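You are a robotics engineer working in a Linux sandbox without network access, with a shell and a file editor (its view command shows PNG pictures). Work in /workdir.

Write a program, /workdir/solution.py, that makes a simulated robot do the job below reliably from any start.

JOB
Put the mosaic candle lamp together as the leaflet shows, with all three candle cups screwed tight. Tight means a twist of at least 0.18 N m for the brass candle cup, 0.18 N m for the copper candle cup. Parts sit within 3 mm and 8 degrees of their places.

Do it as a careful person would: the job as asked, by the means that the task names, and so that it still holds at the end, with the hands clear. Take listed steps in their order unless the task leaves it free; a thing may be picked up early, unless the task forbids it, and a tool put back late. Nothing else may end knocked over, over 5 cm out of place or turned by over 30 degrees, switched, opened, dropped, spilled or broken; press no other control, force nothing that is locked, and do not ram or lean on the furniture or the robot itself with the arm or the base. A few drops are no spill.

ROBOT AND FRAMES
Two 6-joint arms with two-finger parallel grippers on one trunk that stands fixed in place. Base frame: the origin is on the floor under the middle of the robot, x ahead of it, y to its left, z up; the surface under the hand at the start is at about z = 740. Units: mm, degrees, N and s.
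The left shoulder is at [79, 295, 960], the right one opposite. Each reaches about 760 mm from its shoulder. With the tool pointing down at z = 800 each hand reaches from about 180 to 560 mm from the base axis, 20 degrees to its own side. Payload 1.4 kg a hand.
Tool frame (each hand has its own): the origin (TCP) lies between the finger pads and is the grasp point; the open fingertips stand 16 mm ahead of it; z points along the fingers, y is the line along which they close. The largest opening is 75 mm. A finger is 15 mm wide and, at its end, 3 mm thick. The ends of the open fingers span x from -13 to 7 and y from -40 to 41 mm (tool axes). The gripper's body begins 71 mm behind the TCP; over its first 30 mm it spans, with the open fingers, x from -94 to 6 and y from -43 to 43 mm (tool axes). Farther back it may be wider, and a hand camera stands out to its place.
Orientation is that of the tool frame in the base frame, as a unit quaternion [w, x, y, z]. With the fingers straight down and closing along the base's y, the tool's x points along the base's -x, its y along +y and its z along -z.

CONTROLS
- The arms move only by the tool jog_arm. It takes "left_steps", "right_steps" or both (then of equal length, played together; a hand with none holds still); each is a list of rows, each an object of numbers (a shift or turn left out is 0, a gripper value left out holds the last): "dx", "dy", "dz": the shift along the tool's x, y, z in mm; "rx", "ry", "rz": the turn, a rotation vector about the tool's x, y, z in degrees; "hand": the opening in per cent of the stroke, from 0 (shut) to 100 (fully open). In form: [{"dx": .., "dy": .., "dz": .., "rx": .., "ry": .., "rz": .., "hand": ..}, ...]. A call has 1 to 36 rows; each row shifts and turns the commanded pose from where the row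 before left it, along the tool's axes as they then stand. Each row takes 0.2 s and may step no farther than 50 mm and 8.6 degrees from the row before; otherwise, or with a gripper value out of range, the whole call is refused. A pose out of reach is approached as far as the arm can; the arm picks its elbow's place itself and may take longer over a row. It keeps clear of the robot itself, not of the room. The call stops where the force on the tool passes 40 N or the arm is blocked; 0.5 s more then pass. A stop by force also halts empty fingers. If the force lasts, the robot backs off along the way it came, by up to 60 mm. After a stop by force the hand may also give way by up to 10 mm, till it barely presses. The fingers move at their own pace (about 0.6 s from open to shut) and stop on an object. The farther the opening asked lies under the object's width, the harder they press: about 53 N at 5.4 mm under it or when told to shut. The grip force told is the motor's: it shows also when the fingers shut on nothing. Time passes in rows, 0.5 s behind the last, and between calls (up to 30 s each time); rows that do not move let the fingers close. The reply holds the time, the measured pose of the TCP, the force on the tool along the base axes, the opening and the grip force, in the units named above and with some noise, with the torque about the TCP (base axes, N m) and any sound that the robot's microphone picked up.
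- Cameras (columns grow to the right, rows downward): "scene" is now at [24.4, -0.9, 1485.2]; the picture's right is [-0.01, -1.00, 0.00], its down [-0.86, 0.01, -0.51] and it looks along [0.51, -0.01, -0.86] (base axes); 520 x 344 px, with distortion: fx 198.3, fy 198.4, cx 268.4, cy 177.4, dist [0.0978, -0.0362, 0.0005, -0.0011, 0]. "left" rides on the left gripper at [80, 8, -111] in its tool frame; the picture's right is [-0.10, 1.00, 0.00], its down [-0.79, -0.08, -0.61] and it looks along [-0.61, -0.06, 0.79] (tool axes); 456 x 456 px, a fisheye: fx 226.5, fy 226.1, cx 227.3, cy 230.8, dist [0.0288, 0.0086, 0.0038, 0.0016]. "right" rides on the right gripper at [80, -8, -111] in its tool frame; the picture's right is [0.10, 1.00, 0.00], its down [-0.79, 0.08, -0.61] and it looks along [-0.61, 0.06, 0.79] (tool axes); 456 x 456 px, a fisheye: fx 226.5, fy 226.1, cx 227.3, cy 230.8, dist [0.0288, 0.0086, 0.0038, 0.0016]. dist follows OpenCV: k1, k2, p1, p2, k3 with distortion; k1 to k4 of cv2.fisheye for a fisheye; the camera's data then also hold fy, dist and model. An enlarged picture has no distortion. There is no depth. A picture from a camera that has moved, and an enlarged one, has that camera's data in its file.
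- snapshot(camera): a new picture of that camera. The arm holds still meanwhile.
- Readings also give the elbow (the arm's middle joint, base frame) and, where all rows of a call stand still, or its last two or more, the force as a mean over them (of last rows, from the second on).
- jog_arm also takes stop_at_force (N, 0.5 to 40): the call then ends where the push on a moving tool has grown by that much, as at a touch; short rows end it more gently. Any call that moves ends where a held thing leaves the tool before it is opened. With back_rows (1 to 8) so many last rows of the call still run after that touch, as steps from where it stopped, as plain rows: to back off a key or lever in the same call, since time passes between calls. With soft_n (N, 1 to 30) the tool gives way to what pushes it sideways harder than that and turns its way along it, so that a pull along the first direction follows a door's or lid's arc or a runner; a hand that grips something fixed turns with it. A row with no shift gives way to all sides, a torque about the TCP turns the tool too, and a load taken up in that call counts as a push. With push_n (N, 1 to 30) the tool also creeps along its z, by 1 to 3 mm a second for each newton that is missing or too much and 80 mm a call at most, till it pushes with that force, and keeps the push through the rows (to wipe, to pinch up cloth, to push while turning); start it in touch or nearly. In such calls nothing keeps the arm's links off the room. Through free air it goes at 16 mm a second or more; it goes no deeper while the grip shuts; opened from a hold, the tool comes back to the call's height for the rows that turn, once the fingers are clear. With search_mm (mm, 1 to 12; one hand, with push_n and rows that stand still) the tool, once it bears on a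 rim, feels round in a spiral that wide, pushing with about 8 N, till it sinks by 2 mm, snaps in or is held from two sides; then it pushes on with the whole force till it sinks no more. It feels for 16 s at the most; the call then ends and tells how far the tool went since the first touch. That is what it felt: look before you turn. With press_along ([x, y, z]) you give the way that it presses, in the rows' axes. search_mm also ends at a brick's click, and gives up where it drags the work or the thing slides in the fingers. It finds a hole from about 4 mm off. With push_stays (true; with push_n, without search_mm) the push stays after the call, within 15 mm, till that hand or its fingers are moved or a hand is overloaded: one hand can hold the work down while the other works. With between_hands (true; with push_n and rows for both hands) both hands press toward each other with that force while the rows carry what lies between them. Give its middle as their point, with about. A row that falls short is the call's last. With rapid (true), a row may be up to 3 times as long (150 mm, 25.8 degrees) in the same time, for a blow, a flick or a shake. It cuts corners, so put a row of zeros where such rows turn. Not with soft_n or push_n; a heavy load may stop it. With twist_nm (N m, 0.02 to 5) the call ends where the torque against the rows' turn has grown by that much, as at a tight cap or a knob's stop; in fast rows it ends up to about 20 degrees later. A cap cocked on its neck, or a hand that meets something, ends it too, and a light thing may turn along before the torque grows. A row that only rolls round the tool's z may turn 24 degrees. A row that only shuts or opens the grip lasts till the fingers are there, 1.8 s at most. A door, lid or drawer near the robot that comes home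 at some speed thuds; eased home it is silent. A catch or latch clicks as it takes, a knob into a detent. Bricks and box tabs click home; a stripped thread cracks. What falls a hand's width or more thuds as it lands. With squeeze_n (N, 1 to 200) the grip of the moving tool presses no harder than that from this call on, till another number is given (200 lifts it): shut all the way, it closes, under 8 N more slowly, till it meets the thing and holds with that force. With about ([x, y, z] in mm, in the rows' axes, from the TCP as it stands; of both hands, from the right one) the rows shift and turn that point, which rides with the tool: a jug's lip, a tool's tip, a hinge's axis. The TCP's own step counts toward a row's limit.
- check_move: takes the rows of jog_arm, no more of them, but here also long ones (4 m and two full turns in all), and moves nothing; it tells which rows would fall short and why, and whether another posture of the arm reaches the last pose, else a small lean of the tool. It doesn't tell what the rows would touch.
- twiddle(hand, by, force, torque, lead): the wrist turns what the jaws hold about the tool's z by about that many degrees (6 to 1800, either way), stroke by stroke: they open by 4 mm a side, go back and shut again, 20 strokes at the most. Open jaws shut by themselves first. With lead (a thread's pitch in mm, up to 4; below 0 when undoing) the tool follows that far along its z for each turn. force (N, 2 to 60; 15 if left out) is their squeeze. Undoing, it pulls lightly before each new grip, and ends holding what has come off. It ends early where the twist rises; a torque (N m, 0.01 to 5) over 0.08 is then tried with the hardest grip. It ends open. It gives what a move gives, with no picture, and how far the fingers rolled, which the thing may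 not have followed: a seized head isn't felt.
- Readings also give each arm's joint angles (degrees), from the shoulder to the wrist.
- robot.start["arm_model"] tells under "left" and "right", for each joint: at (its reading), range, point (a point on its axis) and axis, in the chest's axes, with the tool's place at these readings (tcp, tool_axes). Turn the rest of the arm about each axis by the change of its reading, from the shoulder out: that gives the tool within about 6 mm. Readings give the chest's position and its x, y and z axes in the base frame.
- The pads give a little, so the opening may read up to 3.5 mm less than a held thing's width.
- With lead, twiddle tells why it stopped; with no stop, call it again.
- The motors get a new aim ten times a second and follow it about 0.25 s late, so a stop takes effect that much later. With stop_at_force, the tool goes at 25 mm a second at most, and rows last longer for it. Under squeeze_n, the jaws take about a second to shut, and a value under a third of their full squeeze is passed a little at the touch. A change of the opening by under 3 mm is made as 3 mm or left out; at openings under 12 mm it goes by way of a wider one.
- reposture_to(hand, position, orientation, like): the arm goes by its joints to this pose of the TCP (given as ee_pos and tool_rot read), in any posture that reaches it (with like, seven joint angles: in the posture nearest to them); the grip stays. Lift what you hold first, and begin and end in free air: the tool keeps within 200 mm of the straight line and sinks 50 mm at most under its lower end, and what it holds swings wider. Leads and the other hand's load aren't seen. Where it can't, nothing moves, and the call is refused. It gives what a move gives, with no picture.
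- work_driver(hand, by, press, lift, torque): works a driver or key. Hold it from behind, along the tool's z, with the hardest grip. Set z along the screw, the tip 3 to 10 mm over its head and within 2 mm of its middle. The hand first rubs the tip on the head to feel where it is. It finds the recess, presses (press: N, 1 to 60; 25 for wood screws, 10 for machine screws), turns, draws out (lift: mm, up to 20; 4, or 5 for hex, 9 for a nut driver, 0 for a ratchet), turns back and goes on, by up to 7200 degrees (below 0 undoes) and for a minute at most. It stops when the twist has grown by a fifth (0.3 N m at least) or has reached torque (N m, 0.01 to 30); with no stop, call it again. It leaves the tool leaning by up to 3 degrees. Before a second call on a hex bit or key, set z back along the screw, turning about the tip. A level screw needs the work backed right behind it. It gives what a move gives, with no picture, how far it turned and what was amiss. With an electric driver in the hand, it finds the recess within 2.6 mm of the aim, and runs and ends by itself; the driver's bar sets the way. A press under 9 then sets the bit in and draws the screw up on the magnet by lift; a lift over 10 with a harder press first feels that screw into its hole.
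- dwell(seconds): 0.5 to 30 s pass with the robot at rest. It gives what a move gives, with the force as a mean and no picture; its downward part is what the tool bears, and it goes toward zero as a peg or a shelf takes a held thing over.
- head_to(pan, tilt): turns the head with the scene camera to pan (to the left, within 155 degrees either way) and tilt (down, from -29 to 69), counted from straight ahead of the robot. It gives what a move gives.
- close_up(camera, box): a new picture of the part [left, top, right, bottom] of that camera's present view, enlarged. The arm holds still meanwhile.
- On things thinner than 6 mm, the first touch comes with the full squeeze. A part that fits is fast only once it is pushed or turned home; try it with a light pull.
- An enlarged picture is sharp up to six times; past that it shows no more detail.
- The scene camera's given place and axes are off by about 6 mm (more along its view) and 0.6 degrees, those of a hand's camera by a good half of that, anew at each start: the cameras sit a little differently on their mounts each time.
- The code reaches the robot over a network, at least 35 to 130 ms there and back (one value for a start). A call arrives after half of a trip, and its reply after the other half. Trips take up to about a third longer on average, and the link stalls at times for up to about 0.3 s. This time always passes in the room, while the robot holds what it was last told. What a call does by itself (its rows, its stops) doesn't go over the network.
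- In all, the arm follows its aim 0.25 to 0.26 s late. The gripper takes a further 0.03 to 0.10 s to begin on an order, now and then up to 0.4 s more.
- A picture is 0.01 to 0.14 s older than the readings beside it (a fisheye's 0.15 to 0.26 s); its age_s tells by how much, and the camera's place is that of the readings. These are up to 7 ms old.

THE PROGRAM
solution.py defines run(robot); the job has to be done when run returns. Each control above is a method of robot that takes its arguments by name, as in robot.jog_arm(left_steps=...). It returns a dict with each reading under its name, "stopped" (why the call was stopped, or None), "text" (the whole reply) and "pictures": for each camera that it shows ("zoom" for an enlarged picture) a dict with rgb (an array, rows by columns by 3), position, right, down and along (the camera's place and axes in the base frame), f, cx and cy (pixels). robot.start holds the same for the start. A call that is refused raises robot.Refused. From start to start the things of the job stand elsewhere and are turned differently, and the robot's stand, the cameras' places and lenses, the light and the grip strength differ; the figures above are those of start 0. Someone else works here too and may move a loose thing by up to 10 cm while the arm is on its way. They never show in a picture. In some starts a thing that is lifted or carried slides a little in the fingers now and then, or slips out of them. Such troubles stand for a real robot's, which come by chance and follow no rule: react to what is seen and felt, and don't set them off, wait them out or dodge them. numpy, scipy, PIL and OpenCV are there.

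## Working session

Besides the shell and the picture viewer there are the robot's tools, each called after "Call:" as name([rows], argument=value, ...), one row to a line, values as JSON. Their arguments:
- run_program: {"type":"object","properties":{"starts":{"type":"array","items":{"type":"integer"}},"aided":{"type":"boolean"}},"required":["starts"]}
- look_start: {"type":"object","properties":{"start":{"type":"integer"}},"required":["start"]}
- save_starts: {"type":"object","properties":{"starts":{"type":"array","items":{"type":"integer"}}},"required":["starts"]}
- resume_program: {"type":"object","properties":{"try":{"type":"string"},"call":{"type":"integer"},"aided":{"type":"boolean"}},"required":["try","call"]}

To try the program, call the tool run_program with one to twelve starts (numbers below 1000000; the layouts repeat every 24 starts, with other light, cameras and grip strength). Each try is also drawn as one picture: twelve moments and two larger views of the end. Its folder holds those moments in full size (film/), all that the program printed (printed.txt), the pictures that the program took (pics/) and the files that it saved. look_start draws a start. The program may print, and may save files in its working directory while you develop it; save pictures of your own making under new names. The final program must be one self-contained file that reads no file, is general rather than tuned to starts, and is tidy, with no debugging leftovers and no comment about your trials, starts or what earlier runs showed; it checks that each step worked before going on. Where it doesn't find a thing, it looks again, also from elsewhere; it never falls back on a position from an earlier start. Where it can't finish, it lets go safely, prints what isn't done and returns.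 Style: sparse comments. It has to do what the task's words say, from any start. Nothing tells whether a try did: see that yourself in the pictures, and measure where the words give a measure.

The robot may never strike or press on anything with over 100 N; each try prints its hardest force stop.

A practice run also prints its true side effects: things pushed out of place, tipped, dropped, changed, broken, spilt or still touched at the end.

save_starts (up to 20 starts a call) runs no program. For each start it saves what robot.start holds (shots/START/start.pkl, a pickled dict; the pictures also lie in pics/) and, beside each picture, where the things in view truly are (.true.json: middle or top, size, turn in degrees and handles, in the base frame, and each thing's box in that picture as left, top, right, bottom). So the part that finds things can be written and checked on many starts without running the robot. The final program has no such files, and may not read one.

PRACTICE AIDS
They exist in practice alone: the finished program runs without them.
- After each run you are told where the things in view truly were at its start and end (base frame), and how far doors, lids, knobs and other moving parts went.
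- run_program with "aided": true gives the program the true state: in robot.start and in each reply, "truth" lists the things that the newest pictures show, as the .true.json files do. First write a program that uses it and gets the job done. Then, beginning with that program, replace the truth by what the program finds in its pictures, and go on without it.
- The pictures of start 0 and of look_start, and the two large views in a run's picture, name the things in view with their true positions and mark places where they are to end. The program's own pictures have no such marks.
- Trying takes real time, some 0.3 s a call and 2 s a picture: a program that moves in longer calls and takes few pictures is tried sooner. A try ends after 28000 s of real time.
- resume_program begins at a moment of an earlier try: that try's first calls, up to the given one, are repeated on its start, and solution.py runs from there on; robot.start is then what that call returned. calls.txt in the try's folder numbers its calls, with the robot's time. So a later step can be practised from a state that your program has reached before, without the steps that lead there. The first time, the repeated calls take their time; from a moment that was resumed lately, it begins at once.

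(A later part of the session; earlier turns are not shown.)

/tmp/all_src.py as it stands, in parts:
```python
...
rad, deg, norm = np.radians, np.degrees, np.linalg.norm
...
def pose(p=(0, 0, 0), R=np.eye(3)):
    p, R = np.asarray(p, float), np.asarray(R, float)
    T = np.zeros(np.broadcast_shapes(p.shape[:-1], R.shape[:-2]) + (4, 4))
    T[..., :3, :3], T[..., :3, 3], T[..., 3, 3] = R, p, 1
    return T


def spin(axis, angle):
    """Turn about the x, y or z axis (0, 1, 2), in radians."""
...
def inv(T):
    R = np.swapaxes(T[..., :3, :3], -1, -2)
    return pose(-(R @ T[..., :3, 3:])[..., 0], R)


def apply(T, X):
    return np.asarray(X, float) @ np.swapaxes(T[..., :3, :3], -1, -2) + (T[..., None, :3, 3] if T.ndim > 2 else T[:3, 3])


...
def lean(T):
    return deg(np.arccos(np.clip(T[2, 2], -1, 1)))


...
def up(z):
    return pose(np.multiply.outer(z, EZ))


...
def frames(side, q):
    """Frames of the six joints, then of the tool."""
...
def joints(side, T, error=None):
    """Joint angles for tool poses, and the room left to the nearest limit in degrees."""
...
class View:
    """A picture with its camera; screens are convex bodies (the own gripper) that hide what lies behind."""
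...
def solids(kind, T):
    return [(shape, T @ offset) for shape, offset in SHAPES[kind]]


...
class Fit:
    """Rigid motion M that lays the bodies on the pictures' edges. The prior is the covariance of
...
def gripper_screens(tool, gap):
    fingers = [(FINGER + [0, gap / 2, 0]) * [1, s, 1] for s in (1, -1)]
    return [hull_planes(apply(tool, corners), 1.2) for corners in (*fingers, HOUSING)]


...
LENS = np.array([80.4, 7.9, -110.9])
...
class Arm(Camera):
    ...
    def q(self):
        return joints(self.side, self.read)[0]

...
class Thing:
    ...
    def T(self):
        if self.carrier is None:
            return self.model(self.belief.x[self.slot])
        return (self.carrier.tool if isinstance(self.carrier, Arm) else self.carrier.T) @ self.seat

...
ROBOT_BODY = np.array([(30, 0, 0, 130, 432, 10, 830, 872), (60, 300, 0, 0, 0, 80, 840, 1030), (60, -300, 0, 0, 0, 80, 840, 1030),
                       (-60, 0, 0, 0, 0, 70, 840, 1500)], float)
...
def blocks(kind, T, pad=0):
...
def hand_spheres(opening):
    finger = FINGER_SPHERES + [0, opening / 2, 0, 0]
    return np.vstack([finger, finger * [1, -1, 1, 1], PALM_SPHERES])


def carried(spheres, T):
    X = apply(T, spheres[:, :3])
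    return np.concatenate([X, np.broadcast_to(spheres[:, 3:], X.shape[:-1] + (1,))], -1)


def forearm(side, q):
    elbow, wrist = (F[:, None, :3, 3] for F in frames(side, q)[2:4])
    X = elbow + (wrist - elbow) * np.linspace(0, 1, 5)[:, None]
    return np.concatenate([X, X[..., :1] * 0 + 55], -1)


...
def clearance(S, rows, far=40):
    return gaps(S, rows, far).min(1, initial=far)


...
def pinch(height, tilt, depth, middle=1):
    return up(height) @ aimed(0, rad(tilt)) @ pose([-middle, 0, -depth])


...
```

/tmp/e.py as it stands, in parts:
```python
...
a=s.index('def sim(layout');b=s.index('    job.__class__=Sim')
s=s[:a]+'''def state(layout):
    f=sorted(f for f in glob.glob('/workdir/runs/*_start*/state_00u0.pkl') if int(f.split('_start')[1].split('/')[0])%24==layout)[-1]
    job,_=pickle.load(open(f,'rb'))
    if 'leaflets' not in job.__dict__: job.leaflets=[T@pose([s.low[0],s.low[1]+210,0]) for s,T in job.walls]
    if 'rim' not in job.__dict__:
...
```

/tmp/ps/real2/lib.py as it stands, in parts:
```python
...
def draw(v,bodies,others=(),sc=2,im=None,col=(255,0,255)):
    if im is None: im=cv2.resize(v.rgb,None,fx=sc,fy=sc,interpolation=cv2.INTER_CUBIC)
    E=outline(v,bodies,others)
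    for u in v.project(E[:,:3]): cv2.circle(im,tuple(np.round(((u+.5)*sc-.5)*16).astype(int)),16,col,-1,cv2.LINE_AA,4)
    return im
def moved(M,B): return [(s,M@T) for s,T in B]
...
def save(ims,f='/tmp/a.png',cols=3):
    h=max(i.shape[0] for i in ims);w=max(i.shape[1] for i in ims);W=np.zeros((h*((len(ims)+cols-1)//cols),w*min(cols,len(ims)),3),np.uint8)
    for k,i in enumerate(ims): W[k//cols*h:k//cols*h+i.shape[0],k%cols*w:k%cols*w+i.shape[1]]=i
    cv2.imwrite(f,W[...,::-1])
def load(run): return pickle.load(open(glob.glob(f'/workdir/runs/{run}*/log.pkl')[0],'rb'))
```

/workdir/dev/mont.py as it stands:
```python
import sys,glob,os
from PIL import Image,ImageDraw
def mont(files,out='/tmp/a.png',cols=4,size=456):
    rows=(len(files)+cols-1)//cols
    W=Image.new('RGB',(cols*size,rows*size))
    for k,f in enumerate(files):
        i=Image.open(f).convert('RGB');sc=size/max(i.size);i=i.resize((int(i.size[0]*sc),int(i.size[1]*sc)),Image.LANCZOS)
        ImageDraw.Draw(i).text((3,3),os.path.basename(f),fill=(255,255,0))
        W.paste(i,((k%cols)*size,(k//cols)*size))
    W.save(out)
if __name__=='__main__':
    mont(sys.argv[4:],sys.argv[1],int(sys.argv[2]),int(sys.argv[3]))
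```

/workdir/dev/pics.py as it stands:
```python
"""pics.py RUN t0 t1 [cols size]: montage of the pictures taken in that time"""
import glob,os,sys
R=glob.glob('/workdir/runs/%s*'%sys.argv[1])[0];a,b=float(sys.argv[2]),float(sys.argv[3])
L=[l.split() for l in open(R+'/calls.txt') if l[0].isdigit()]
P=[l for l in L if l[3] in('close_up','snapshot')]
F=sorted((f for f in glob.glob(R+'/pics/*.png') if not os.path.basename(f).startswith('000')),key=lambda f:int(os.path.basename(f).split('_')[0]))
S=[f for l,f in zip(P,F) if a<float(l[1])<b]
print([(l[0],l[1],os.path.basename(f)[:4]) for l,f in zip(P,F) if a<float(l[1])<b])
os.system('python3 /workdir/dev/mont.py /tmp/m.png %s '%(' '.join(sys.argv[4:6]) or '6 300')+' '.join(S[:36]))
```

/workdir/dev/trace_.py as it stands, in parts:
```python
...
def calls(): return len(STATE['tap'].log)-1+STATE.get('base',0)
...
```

```bash
cd /workdir; sed -n 60,194p src/30_vision.py; grep -n "def solids" -A16 src/20_shapes.py; head -c 600 runs/047_start1069/pics/842_zoom.json
```

```text
            t = here / (here - there + 1e-12)
            enter = np.where(there < here, t, 0).max(1).clip(0)
            leave = np.where(there > here, t, 1).min(1).clip(max=1)
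            seen &= enter >= leave
        return seen

    def probe(self, U, across, reach):
        """Distance to the likeliest edge along each normal, and how clear that edge is."""
        pace = max(1, round(reach / 8))
        k = np.arange(-np.ceil(reach / pace) - 2, np.ceil(reach / pace) + 3) * pace
        line = U[:, None] + across[:, None] * k[:, None]
        along = across[:, None, ::-1] * [1, -1] * pace
        colour = sum(sample(self.layer(.8 * pace), line + along * w) for w in (-1.5, 0, 1.5)) / 3
        light = colour[..., 2].mean(1, keepdims=True) / .6 + 25
        slope, k = norm(colour[:, 2:] - colour[:, :-2], axis=2) / light, k[1:-1]
        peak = (slope[:, 1:-1] >= slope[:, 2:]) & (slope[:, 1:-1] > slope[:, :-2])
        score = np.minimum(slope[:, 1:-1], .3) * peak * np.exp(-1.4 * (k[1:-1] / reach) ** 2)
        i, j = np.arange(len(U)), score.argmax(1) + 1
        a, b, c = slope[i, j - 1], slope[i, j], slope[i, j + 1]
        offset = k[j] + pace * np.clip(.5 * (a - c) / np.minimum(a - 2 * b + c, -1e-9), -.5, .5)
        return offset, np.clip((b - .02) / .07, 0, 1) * (score.max(1) > 0)

    def slide(self, U, across, reach):
        """Shift of the whole outline, in pixels, that lays it best on the picture's edges."""
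        pace = max(1, round(reach / 24))
        F = self.layer(.9 * pace)
        F = F / (cv2.blur(F[..., 2], (6 * pace + 1,) * 2)[..., None] / .6 + 25) * pace / 4
        pick = np.linspace(0, len(U) - 1, min(len(U), 200)).astype(int)
        k = np.arange(-(reach // pace), reach // pace + 1) * pace
        shifts = np.stack(np.meshgrid(k, k), -1).reshape(-1, 2)
        gx, gy = (sample(cv2.Sobel(F, -1, *d), U[pick, None] + shifts) for d in ((1, 0), (0, 1)))
        mx, my = across[pick, 0, None, None], across[pick, 1, None, None]
        score = np.clip(norm(gx * mx + gy * my, axis=2) - norm(gx * my - gy * mx, axis=2), 0, .15).mean(0)
        return shifts[(score * (1 - .15 * (norm(shifts, axis=1) / max(reach, 1)) ** 2)).argmax()]


def solids(kind, T):
    return [(shape, T @ offset) for shape, offset in SHAPES[kind]]


def outline(view, bodies, others=(), border=4):
    """Edge points and tangents of the bodies that the view should show."""
    out = [np.zeros((0, 6))]
    for shape, T in bodies:
        eye = apply(inv(T), view.eye)
        middle = (shape.low + shape.high) / 2
        span = norm(shape.high - shape.low) / 2 * view.f / max(norm(eye - middle), 30)
        if (np.abs(view.project(apply(T, middle)) - view.size / 2) < view.size / 2 + 2 * span - min(border, 0)).all():
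            E = shape.edges(eye, max(.7, 4.5 * norm(eye - middle) / view.f))
            out.append(np.c_[apply(T, E[:, :3]), E[:, 3:] @ T[:3, :3].T])
    E = np.vstack(out)
    E = E[view.shows(E[:, :3], border)]
    for shape, T in [*bodies, *others]:
        back = inv(T)
        E = E[~hides(shape, apply(back, E[:, :3]), apply(back, view.eye))]
    return E


def imaged(view, E):
    U = view.project(E[:, :3])
    return U, unit((view.project(E[:, :3] + .1 * E[:, 3:]) - U)[:, ::-1] * [1, -1])


class Fit:
    """Rigid motion M that lays the bodies on the pictures' edges. The prior is the covariance of
    that motion about the pivot; search is how far off, in mm, the bodies may appear."""

    def __init__(self, views, bodies, pivot, prior, search=0, fixed=(), moving=(), start=HERE):
        self.M, self.pivot, self.match, self.count = start, np.asarray(pivot, float), 0.0, 0
        self.views, self.bodies, self.fixed, self.moving = views, bodies, fixed, moving
        self.prior = np.linalg.inv(prior if np.ndim(prior) == 2 else np.diag(np.square(prior, dtype=float)))
        self.info = np.zeros((6, 6))
        if search:
            self.jump(views[0], search)
        for stage in ((9, 6), (5, 4), (3, 3)):
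            edges = [self.edges(view) for view in views]
            self.count = sum(map(len, edges))
            if self.count < 12:
                return
            for reach in stage:
                self.step(edges, reach)

    def edges(self, view, border=4):
        moved = [[(shape, self.M @ T) for shape, T in group] for group in (self.bodies, self.moving)]
        E, back = outline(view, moved[0], [*moved[1], *self.fixed], border), inv(self.M)
        return np.c_[apply(back, E[:, :3]), E[:, 3:] @ back[:3, :3].T]

    def moved(self, E):
        return np.c_[apply(self.M, E[:, :3]), E[:, 3:] @ self.M[:3, :3].T]

    def jump(self, view, search):
        E = self.moved(self.edges(view, -20))
        if len(E) >= 12:
            scale = np.mean((E[:, :3] - view.eye) @ view.T[:3, 2]) / view.f
            self.M = pose(view.T[:3, :2] @ view.slide(*imaged(view, E), search / scale) * scale) @ self.M

    def step(self, edges, reach):
        centre, rows = apply(self.M, self.pivot), []
        for view, E in zip(self.views, edges):
            if len(E):
                E = self.moved(E)
                U, across = imaged(view, E)
                J = np.stack([((view.project(E[:, :3] + .01 * a) - U) * across).sum(1) * 100 for a in np.eye(3)], 1)
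                rows.append(np.c_[J, np.cross(E[:, :3] - centre, J), np.c_[view.probe(U, across, reach)]])
        rows = np.vstack(rows)
        J, offset, clear = rows[:, :6], rows[:, 6], rows[:, 7]
        x, done = np.zeros(6), twist(self.M, self.pivot)
        for width in (1, .6, .4, .4, .4):
            w = clear / (1 + ((offset - J @ x) / (reach * width)) ** 2) ** 2 * (1.5 / reach) ** 2
            self.info = J.T @ (J * w[:, None])
            x = np.linalg.solve(self.info + self.prior, J.T @ (w * offset) - self.prior @ done)
        self.M = nudge(x, centre) @ self.M
        self.match = float((clear * (np.abs(offset - J @ x) < 1.3)).mean())


def rod_scores(view, base, turns):
    """How well each turn of the rod accounts for the upright edges of its square and its round part."""
    toward, across = heading(view.eye - base), np.arange(-9, 9, .1)
    frame, edges = pose(base) @ spin(2, toward), []
    for z in (84, 120):
        X = np.stack(np.broadcast_arrays(0, across[:, None], np.linspace(z, z + 24, 40)), -1)
        strip = sample(view.layer(1.2), view.project(apply(frame, X))).mean(1)
        slope = norm(np.gradient(strip, axis=0), axis=1) / (strip[:, 2].mean() + 10)
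        edges.append(slope / (slope + .02))
    corners = wrap(turns - toward + np.pi / 4, np.pi / 2)[:, None] + rad([-90, 0, 90])
    places = np.sin(corners) / (1 / np.hypot(4, 4) - np.cos(corners) / norm((view.eye - base)[:2]))
    weights = np.ones_like(places)
    weights[:, 1] = (np.diff(places).min(1) / .7).clip(0, 1)
    return np.max([(weights * np.interp(places + shift, across, edges[0])).sum(1) + np.interp([shift - 3.9, shift + 3.9], across, edges[1]).sum()
                   for shift in np.arange(-1.5, 1.55, .1)], 0)


def gripper_screens(tool, gap):
    fingers = [(FINGER + [0, gap / 2, 0]) * [1, s, 1] for s in (1, -1)]
    return [hull_planes(apply(tool, corners), 1.2) for corners in (*fingers, HOUSING)]
{"position": [301.9, -99.6, 1008.7], "right": [-0.4445, -0.8947, 0.0443], "down": [-0.6693, 0.3646, 0.6474], "along": [-0.5954, 0.2582, -0.7608], "f": 939.7, "cx": 217.4, "cy": 458.9, "age_s": 0.214}
```

```bash
cd /workdir; cat > /tmp/p69.py <<'EOF'
import sys,json
sys.path.insert(0,'/workdir/dev')
from lib import *
from PIL import Image
R='/workdir/runs/047_start1069/pics/'
mountR=np.array([[0.10,1,0],[-.79,.08,-.61],[-.61,.06,.79]]).T
u,s,v=np.linalg.svd(mountR);mount=pose(LENS*[1,-1,1],u@v)
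def V(n):
    f=glob.glob(R+'%d_*.json'%n)[0];d=json.load(open(f));d['rgb']=np.array(Image.open(f[:-4]+'png').convert('RGB'));w=View(d);tool=w.T@inv(mount);w.screens=gripper_screens(tool,26);return w,tool
w,tool=V(843);cup=tool@inv(pinch(27,0,0,0))
f=Fit([w],solids('cup',cup),cup[:3,3],(3,3,3,.05,.05,.05),6);seat=inv(tool)@f.M@cup;print('cup',f.match,seat[:3,3],lean(f.M@cup))
ims=[]
for n in (838,842,858,860,866,876,890,892):
    w,tool=V(n);cup=tool@seat
    fc=Fit([w],solids('cup',cup),cup[:3,3],(1,1,1,.02,.02,.02),2);cup=fc.M@cup
    best=None
    for dz in (-45,-35,-25,-15,-8):
      for dx in (0,10,20):
        c=cup[:3,3]+[dx*.9,-dx*.4,dz];P=pose(c);B=pose(c)@spin(2,rad(64))@pose([95,0,-12])
        bodies=solids('pan',P)+solids('bar',B)
        g=Fit([w],bodies,c,(10,10,10,.04,.04,.06),12,solids('cup',cup))
        if best is None or g.match*(g.count>100)>best.match: best=g
    P=best.M@best.bodies[0][1]
    print(n,'match %.2f'%best.match,best.count,'pan',P[:3,3].round(1),'cup-pan',(cup-P)[:3,3].round(1),'cup lean %.1f pan lean %.1f'%(lean(cup),lean(P)),'tool',tool[:3,3].round(1))
    ims.append(draw(w,solids('cup',cup),sc=1,im=draw(w,moved(best.M,best.bodies),solids('cup',cup),sc=1),col=(0,255,0)))
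save(ims,'/tmp/a.png',4)
EOF
python3 /tmp/p69.py
```

```text
cup 0.90793943381777 [-6.14 -0.55 35.47] 4.144483817773753
838 match 0.72 349 pan [214.2 -64.8 841.4] cup-pan [-8.6  9.4 35.6] cup lean 3.8 pan lean 3.7 tool [212.6 -58.8 912.2]
842 match 0.84 315 pan [213.8 -62.1 841.9] cup-pan [ 2.  -0.2 24.6] cup lean 4.0 pan lean 3.7 tool [222.8 -65.5 901.9]
858 match 0.81 270 pan [218.2 -65.3 833.3] cup-pan [-2.9  2.3 13.8] cup lean 3.2 pan lean 3.6 tool [221.9 -66.  882.6]
860 match 0.79 316 pan [222.9 -67.8 834. ] cup-pan [-5.6  6.3 14.4] cup lean 4.8 pan lean 3.3 tool [224.8 -66.5 883.4]
866 match 0.79 402 pan [223.1 -67.7 841. ] cup-pan [-9.5  4.9 25.3] cup lean 3.8 pan lean 3.4 tool [220.5 -65.8 901.6]
876 match 0.81 405 pan [221.7 -67.3 841.3] cup-pan [-8.7  6.3 25.8] cup lean 4.1 pan lean 3.7 tool [220.2 -64.2 902.1]
890 match 0.75 327 pan [223.1 -68.1 833.1] cup-pan [-10.7   5.2  14.3] cup lean 4.3 pan lean 3.6 tool [219.6 -65.9 882.8]
892 match 0.72 327 pan [219.4 -66.7 837.1] cup-pan [-12.9   2.3   5. ] cup lean 2.7 pan lean 6.5 tool [212.9 -68.4 877.4]
```

View /tmp/a.png

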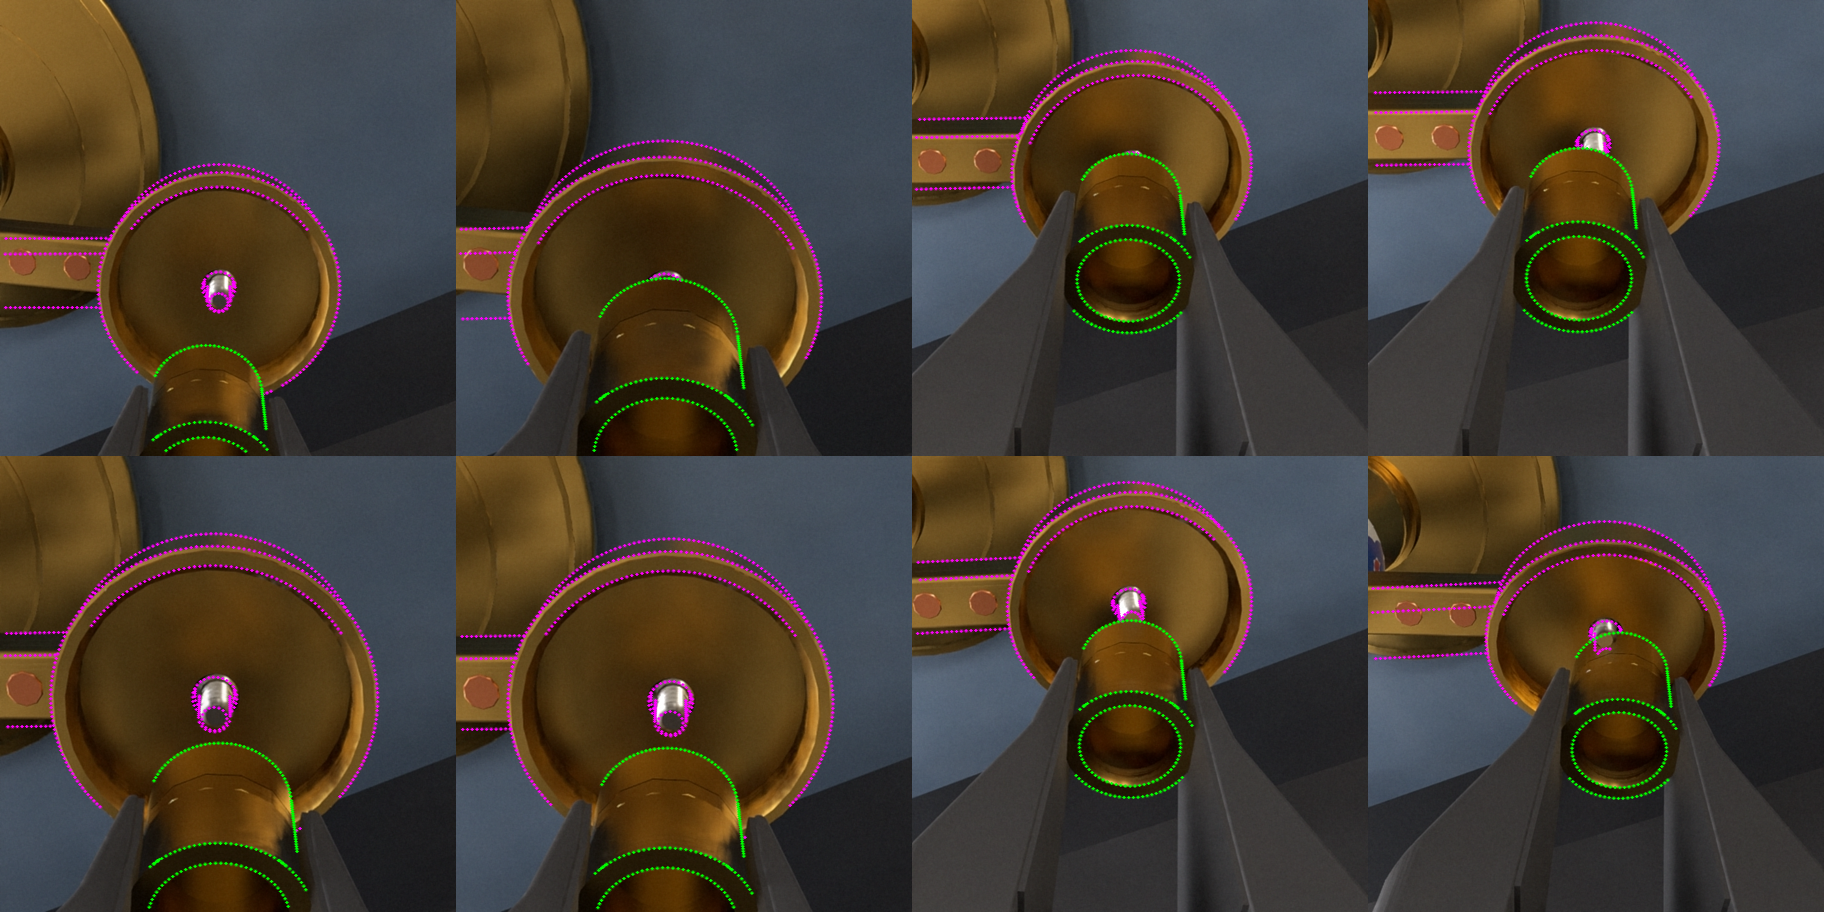

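```bash
cd /workdir; cat runs/047_start1071/printed.txt | cut -c1-250; python3 - <<'EOF'
import glob,os,json
R='/workdir/runs/047_start1071'
L=[l.split() for l in open(R+'/calls.txt') if l[0].isdigit()]
P=[l for l in L if l[3] in('close_up','snapshot')]
F=sorted((f for f in glob.glob(R+'/pics/*.png') if not os.path.basename(f).startswith('000')),key=lambda f:int(os.path.basename(f).split('_')[0]))
for l,f in zip(P,F):
    if 'zoom' not in f and float(l[1])<480: print(l[0],l[1],os.path.basename(f),json.load(open(f[:-3]+'json'))['position'])
EOF
grep -v "jog_arm$\|close_up$\|snapshot$" runs/047_start1071/calls.txt | head -20
```

```text
Trying again: the painted ball is not where it was.
Trying again: the left hand was stopped (stopped in row 3 (left hand): the arm was blocked (forearm on something outside); the commanded pose is now the measured one).
Trying again: the brass cup lies otherwise than it seemed.
The brass cup is tight at 0.42 N m.
The brass cup is tight at 0.39 N m.
The copper cup is tight at 0.40 N m.
The lamp is put together and its three cups are tight.
5 8.7 006_scene.png [26.2, -0.0, 1487.1]
57 115.6 072_left.png [339.0, 78.8, 967.2]
72 134.8 089_left.png [319.0, 285.9, 965.3]
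89 158.4 109_left.png [420.1, 15.0, 972.8]
104 176.9 126_left.png [263.0, 387.6, 968.1]
121 202.7 145_right.png [417.6, -86.1, 967.2]
180 272.3 210_left.png [351.4, 406.6, 989.1]
242 351.1 276_left.png [438.4, 223.8, 988.7]
251 365.0 286_scene.png [26.2, -0.0, 1487.1]
261 373.8 296_left.png [350.8, 174.5, 992.7]
270 388.8 306_left.png [308.3, 148.7, 998.4]
326 457.1 365_left.png [520.1, 107.6, 971.6]
3 7.5 s head_to
4 8.6 s dwell
249 363.8 s head_to
250 364.9 s dwell
```

View /workdir/runs/047_start1071/film.png

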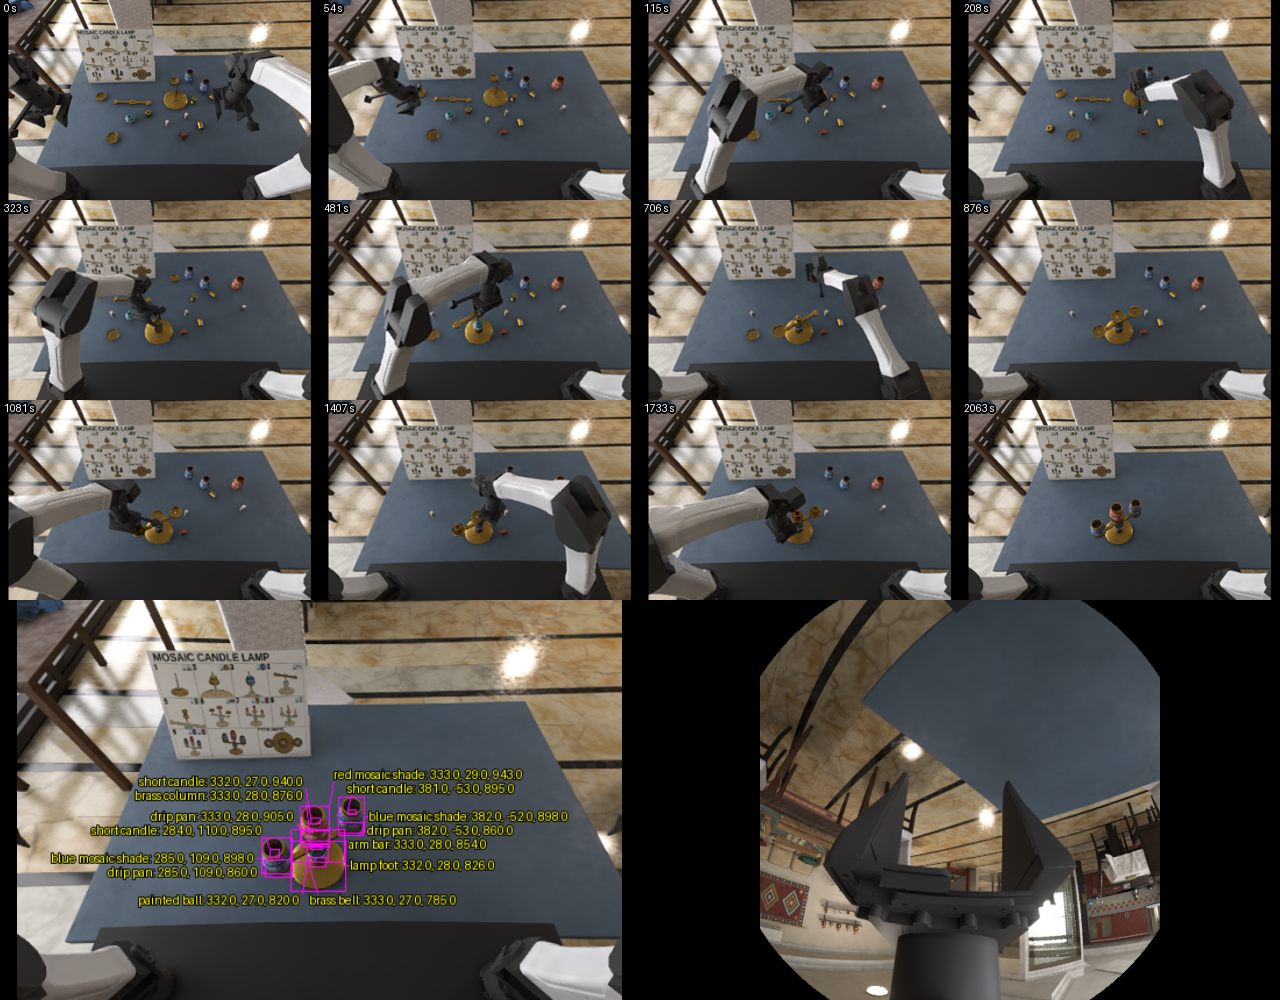

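```bash
cd /workdir; sed -n '258,276p' runs/047_start1071/calls.txt | tr '\n' ';'; python3 dev/pics.py 047_start1071 370 396 4 420; for f in runs/047_start1071/pics/{29[5-9],30[0-9]}_*.json; do [ -f $f ] && echo $f $(cut -c1-150 $f); done
```

```text
258 373.1 s jog_arm;259 373.3 s close_up;260 373.5 s close_up;261 373.8 s snapshot;262 375.6 s jog_arm;263 375.8 s close_up;264 377.1 s jog_arm;265 378.4 s jog_arm;266 380.6 s jog_arm;267 388.1 s jog_arm;268 388.3 s close_up;269 388.5 s close_up;270 388.8 s snapshot;271 390.6 s jog_arm;272 390.8 s close_up;273 392.3 s jog_arm;274 392.5 s close_up;275 393.6 s jog_arm;276 394.9 s jog_arm;[('259', '373.3', '294_'), ('260', '373.5', '295_'), ('261', '373.8', '296_'), ('263', '375.8', '298_'), ('268', '388.3', '304_'), ('269', '388.5', '305_'), ('270', '388.8', '306_'), ('272', '390.8', '308_'), ('274', '392.5', '310_')]
runs/047_start1071/pics/295_zoom.json {"position": [350.8, 174.5, 992.7], "right": [0.7133, -0.7004, -0.0263], "down": [-0.6549, -0.6794, 0.3312], "along": [-0.2499, -0.219, -0.9432], "f":
runs/047_start1071/pics/296_left.json {"position": [350.8, 174.5, 992.7], "right": [0.7133, -0.7004, -0.0264], "down": [-0.6549, -0.6794, 0.3312], "along": [-0.2499, -0.2189, -0.9432], "f"
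runs/047_start1071/pics/298_zoom.json {"position": [351.6, 173.7, 939.7], "right": [0.7033, -0.7103, -0.0308], "down": [-0.6658, -0.6732, 0.3218], "along": [-0.2492, -0.2058, -0.9463], "f"
runs/047_start1071/pics/304_zoom.json {"position": [308.2, 148.7, 998.4], "right": [-0.9042, 0.4261, -0.0293], "down": [0.4182, 0.8973, 0.1411], "along": [0.0863, 0.1153, -0.9895], "f": 10
runs/047_start1071/pics/305_zoom.json {"position": [308.2, 148.7, 998.4], "right": [-0.9043, 0.426, -0.0293], "down": [0.4182, 0.8973, 0.141], "along": [0.0863, 0.1153, -0.9895], "f": 1075
runs/047_start1071/pics/306_left.json {"position": [308.3, 148.7, 998.4], "right": [-0.9043, 0.426, -0.0293], "down": [0.4182, 0.8974, 0.141], "along": [0.0863, 0.1153, -0.9895], "f": 226.
runs/047_start1071/pics/308_zoom.json {"position": [313.5, 142.5, 945.9], "right": [-0.9088, 0.4131, -0.0577], "down": [0.4038, 0.9059, 0.1277], "along": [0.105, 0.0928, -0.9902], "f": 808
```

View /tmp/m.png

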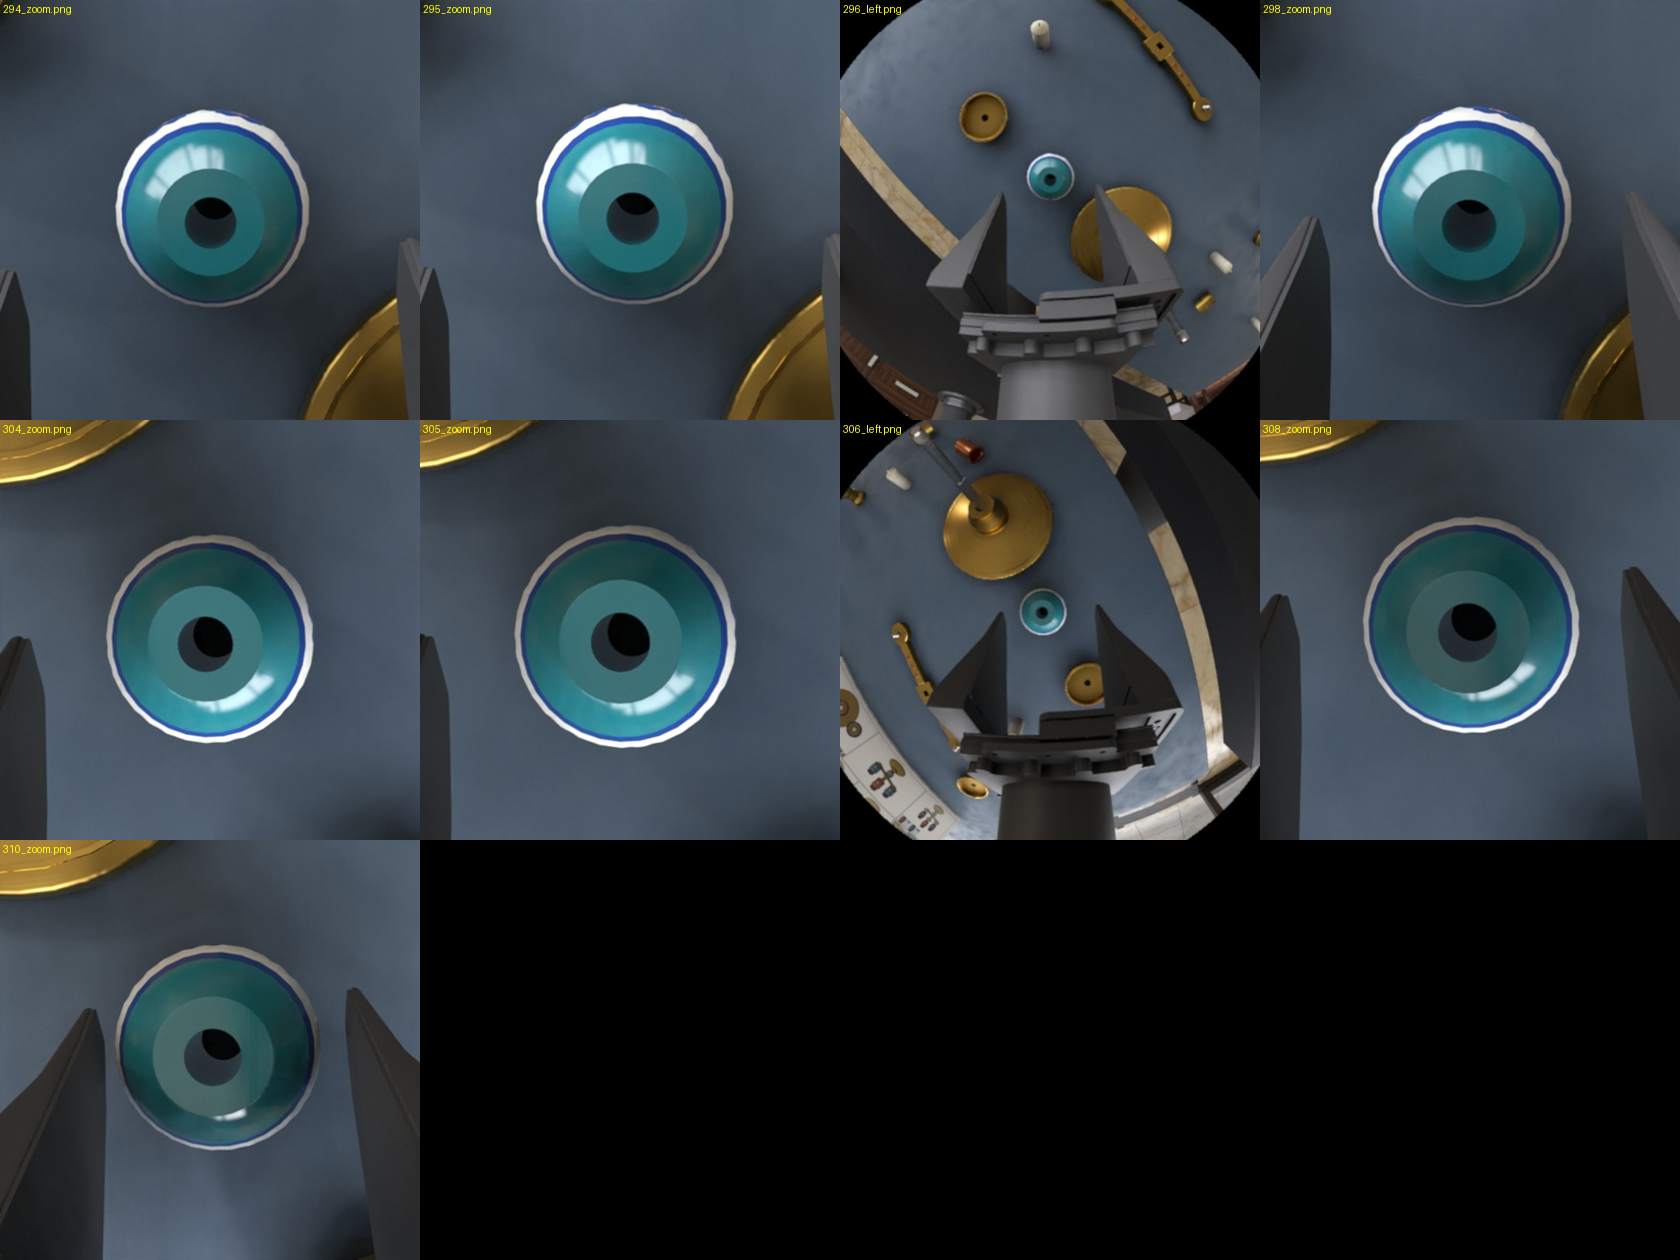

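```bash
cd /workdir; cat > /tmp/p71.py <<'EOF'
import sys,json
sys.path.insert(0,'/workdir/dev')
from lib import *
from PIL import Image
R='/workdir/runs/047_start1071/pics/'
mountR=np.array([[-0.10,1,0],[-.79,-.08,-.61],[-.61,-.06,.79]]).T
u,s,v=np.linalg.svd(mountR);mount=pose(LENS,u@v)
def V(n):
    f=glob.glob(R+'%d_*.json'%n)[0];d=json.load(open(f));d['rgb']=np.array(Image.open(f[:-4]+'png').convert('RGB'));w=View(d);tool=w.T@inv(mount);return w,tool
w,tool=V(298);print(tool.round(2))
ball=pose([*tool[:2,3],740]);f=Fit([w],solids('ball',ball),ball[:3,3],(20,20,20,.05,.05,.01),25);print(f.match,(f.M@ball)[:3].round(2))
w2,t2=V(296);foot=pose([332,28,740]);g=Fit([w2],solids('foot',foot),foot[:3,3],(20,20,20,.05,.05,.01),25);print(g.match,(g.M@foot)[:3].round(2),apply(g.M@foot,[0,0,173]))
top=apply(g.M@foot,[0,0,173])
for dz in (0,20,36,46):
    T=up(-dz)@tool;q=joints(1,T)[0];F=frames(1,q)
    print(dz,deg(q).round(),[x[:3,3].round() for x in F[2:5]],'rod top in tool',apply(inv(T),top).round(),'in F3',apply(inv(F[3]),top).round(),'F4',apply(inv(F[4]),top).round())
    S=np.concatenate([carried(hand_spheres(64),T[None]),forearm(1,q[None])],1);print('  clear rod',clearance(S,blocks('foot',pose([*top[:2],top[2]-173]),0)),'body',clearance(S,ROBOT_BODY))
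EOF
python3 /tmp/p71.py; grep -h "STOP" runs/0[234]*/notes.txt | cut -c1-200 | sort | uniq -c | head
```

```text
[[  0.61   0.77   0.21 320.01]
 [  0.73  -0.64   0.25 148.  ]
 [  0.33   0.    -0.95 808.68]
 [  0.     0.     0.     1.  ]]
0.9098162266943189 [[  1.    -0.     0.01 320.75]
 [ -0.     1.     0.02 150.3 ]
 [ -0.01  -0.02   1.   742.62]]
0.4328521730248318 [[  1.    -0.     0.01 330.8 ]
 [ -0.     1.     0.03  21.23]
 [ -0.01  -0.03   1.   743.9 ]] [331.72  26.04 916.83]
0 [ 49.  23. 125.  35. 109. -81.] [array([ 142.,  207., 1202.]), array([ 261.,   72., 1026.]), array([259.,  75., 952.])] rod top in tool [ -46.   87. -130.] in F3 [104.  23.  86.] F4 [36. 12. 86.]
  clear rod [24.81] body [38.11]
20 [ 49.  27. 126.  30. 109. -81.] [array([ 152.,  196., 1196.]), array([ 261.,   72., 1006.]), array([259.,  75., 932.])] rod top in tool [ -40.   87. -149.] in F3 [84. 23. 85.] F4 [17. 18. 85.]
  clear rod [16.88] body [39.12]
36 [ 49.  30. 127.  27. 109. -81.] [array([ 159.,  187., 1190.]), array([261.,  72., 990.]), array([259.,  75., 916.])] rod top in tool [ -35.   87. -164.] in F3 [68. 23. 85.] F4 [ 2. 23. 85.]
  clear rod [13.24] body [30.71]
46 [ 49.  32. 127.  25. 109. -81.] [array([ 164.,  181., 1185.]), array([261.,  72., 980.]), array([259.,  75., 906.])] rod top in tool [ -31.   87. -174.] in F3 [58. 23. 84.] F4 [-7. 27. 84.]
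  clear rod [10.36] body [25.56]
      1    STOP 104 twiddle the force on the tool changed by as much as was asked; the commanded pose is now the measured one
      1    STOP 1058 jog_arm stopped in row 7 (right hand): the held thing left the tool; the commanded pose is now the measured one
      1    STOP 106 twiddle the grip shut on nothing
      1    STOP 1070 jog_arm stopped in row 3 (right hand): it sank and bears again, or is held from two sides; the commanded pose is now the measured one
      1    STOP 108 twiddle the jaws are shut, and hold nothing
      1    STOP 1103 jog_arm stopped in row 1 (right hand): the force on the tool passed its limit at 40 N (the readings are from after the stop); the commanded pose is now the measured one
      1    STOP 1233 jog_arm stopped in row 3 (right hand): it sank and bears again, or is held from two sides; the commanded pose is now the measured one
      1    STOP 1251 jog_arm stopped in row 3 (right hand): it sank and bears again, or is held from two sides; the commanded pose is now the measured one
      1    STOP 1272 jog_arm stopped in row 8 (right hand): the held thing left the tool; the commanded pose is now the measured one
      1    STOP 1277 jog_arm stopped in row 6 (right hand): the held thing left the tool; the commanded pose is now the measured one
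```

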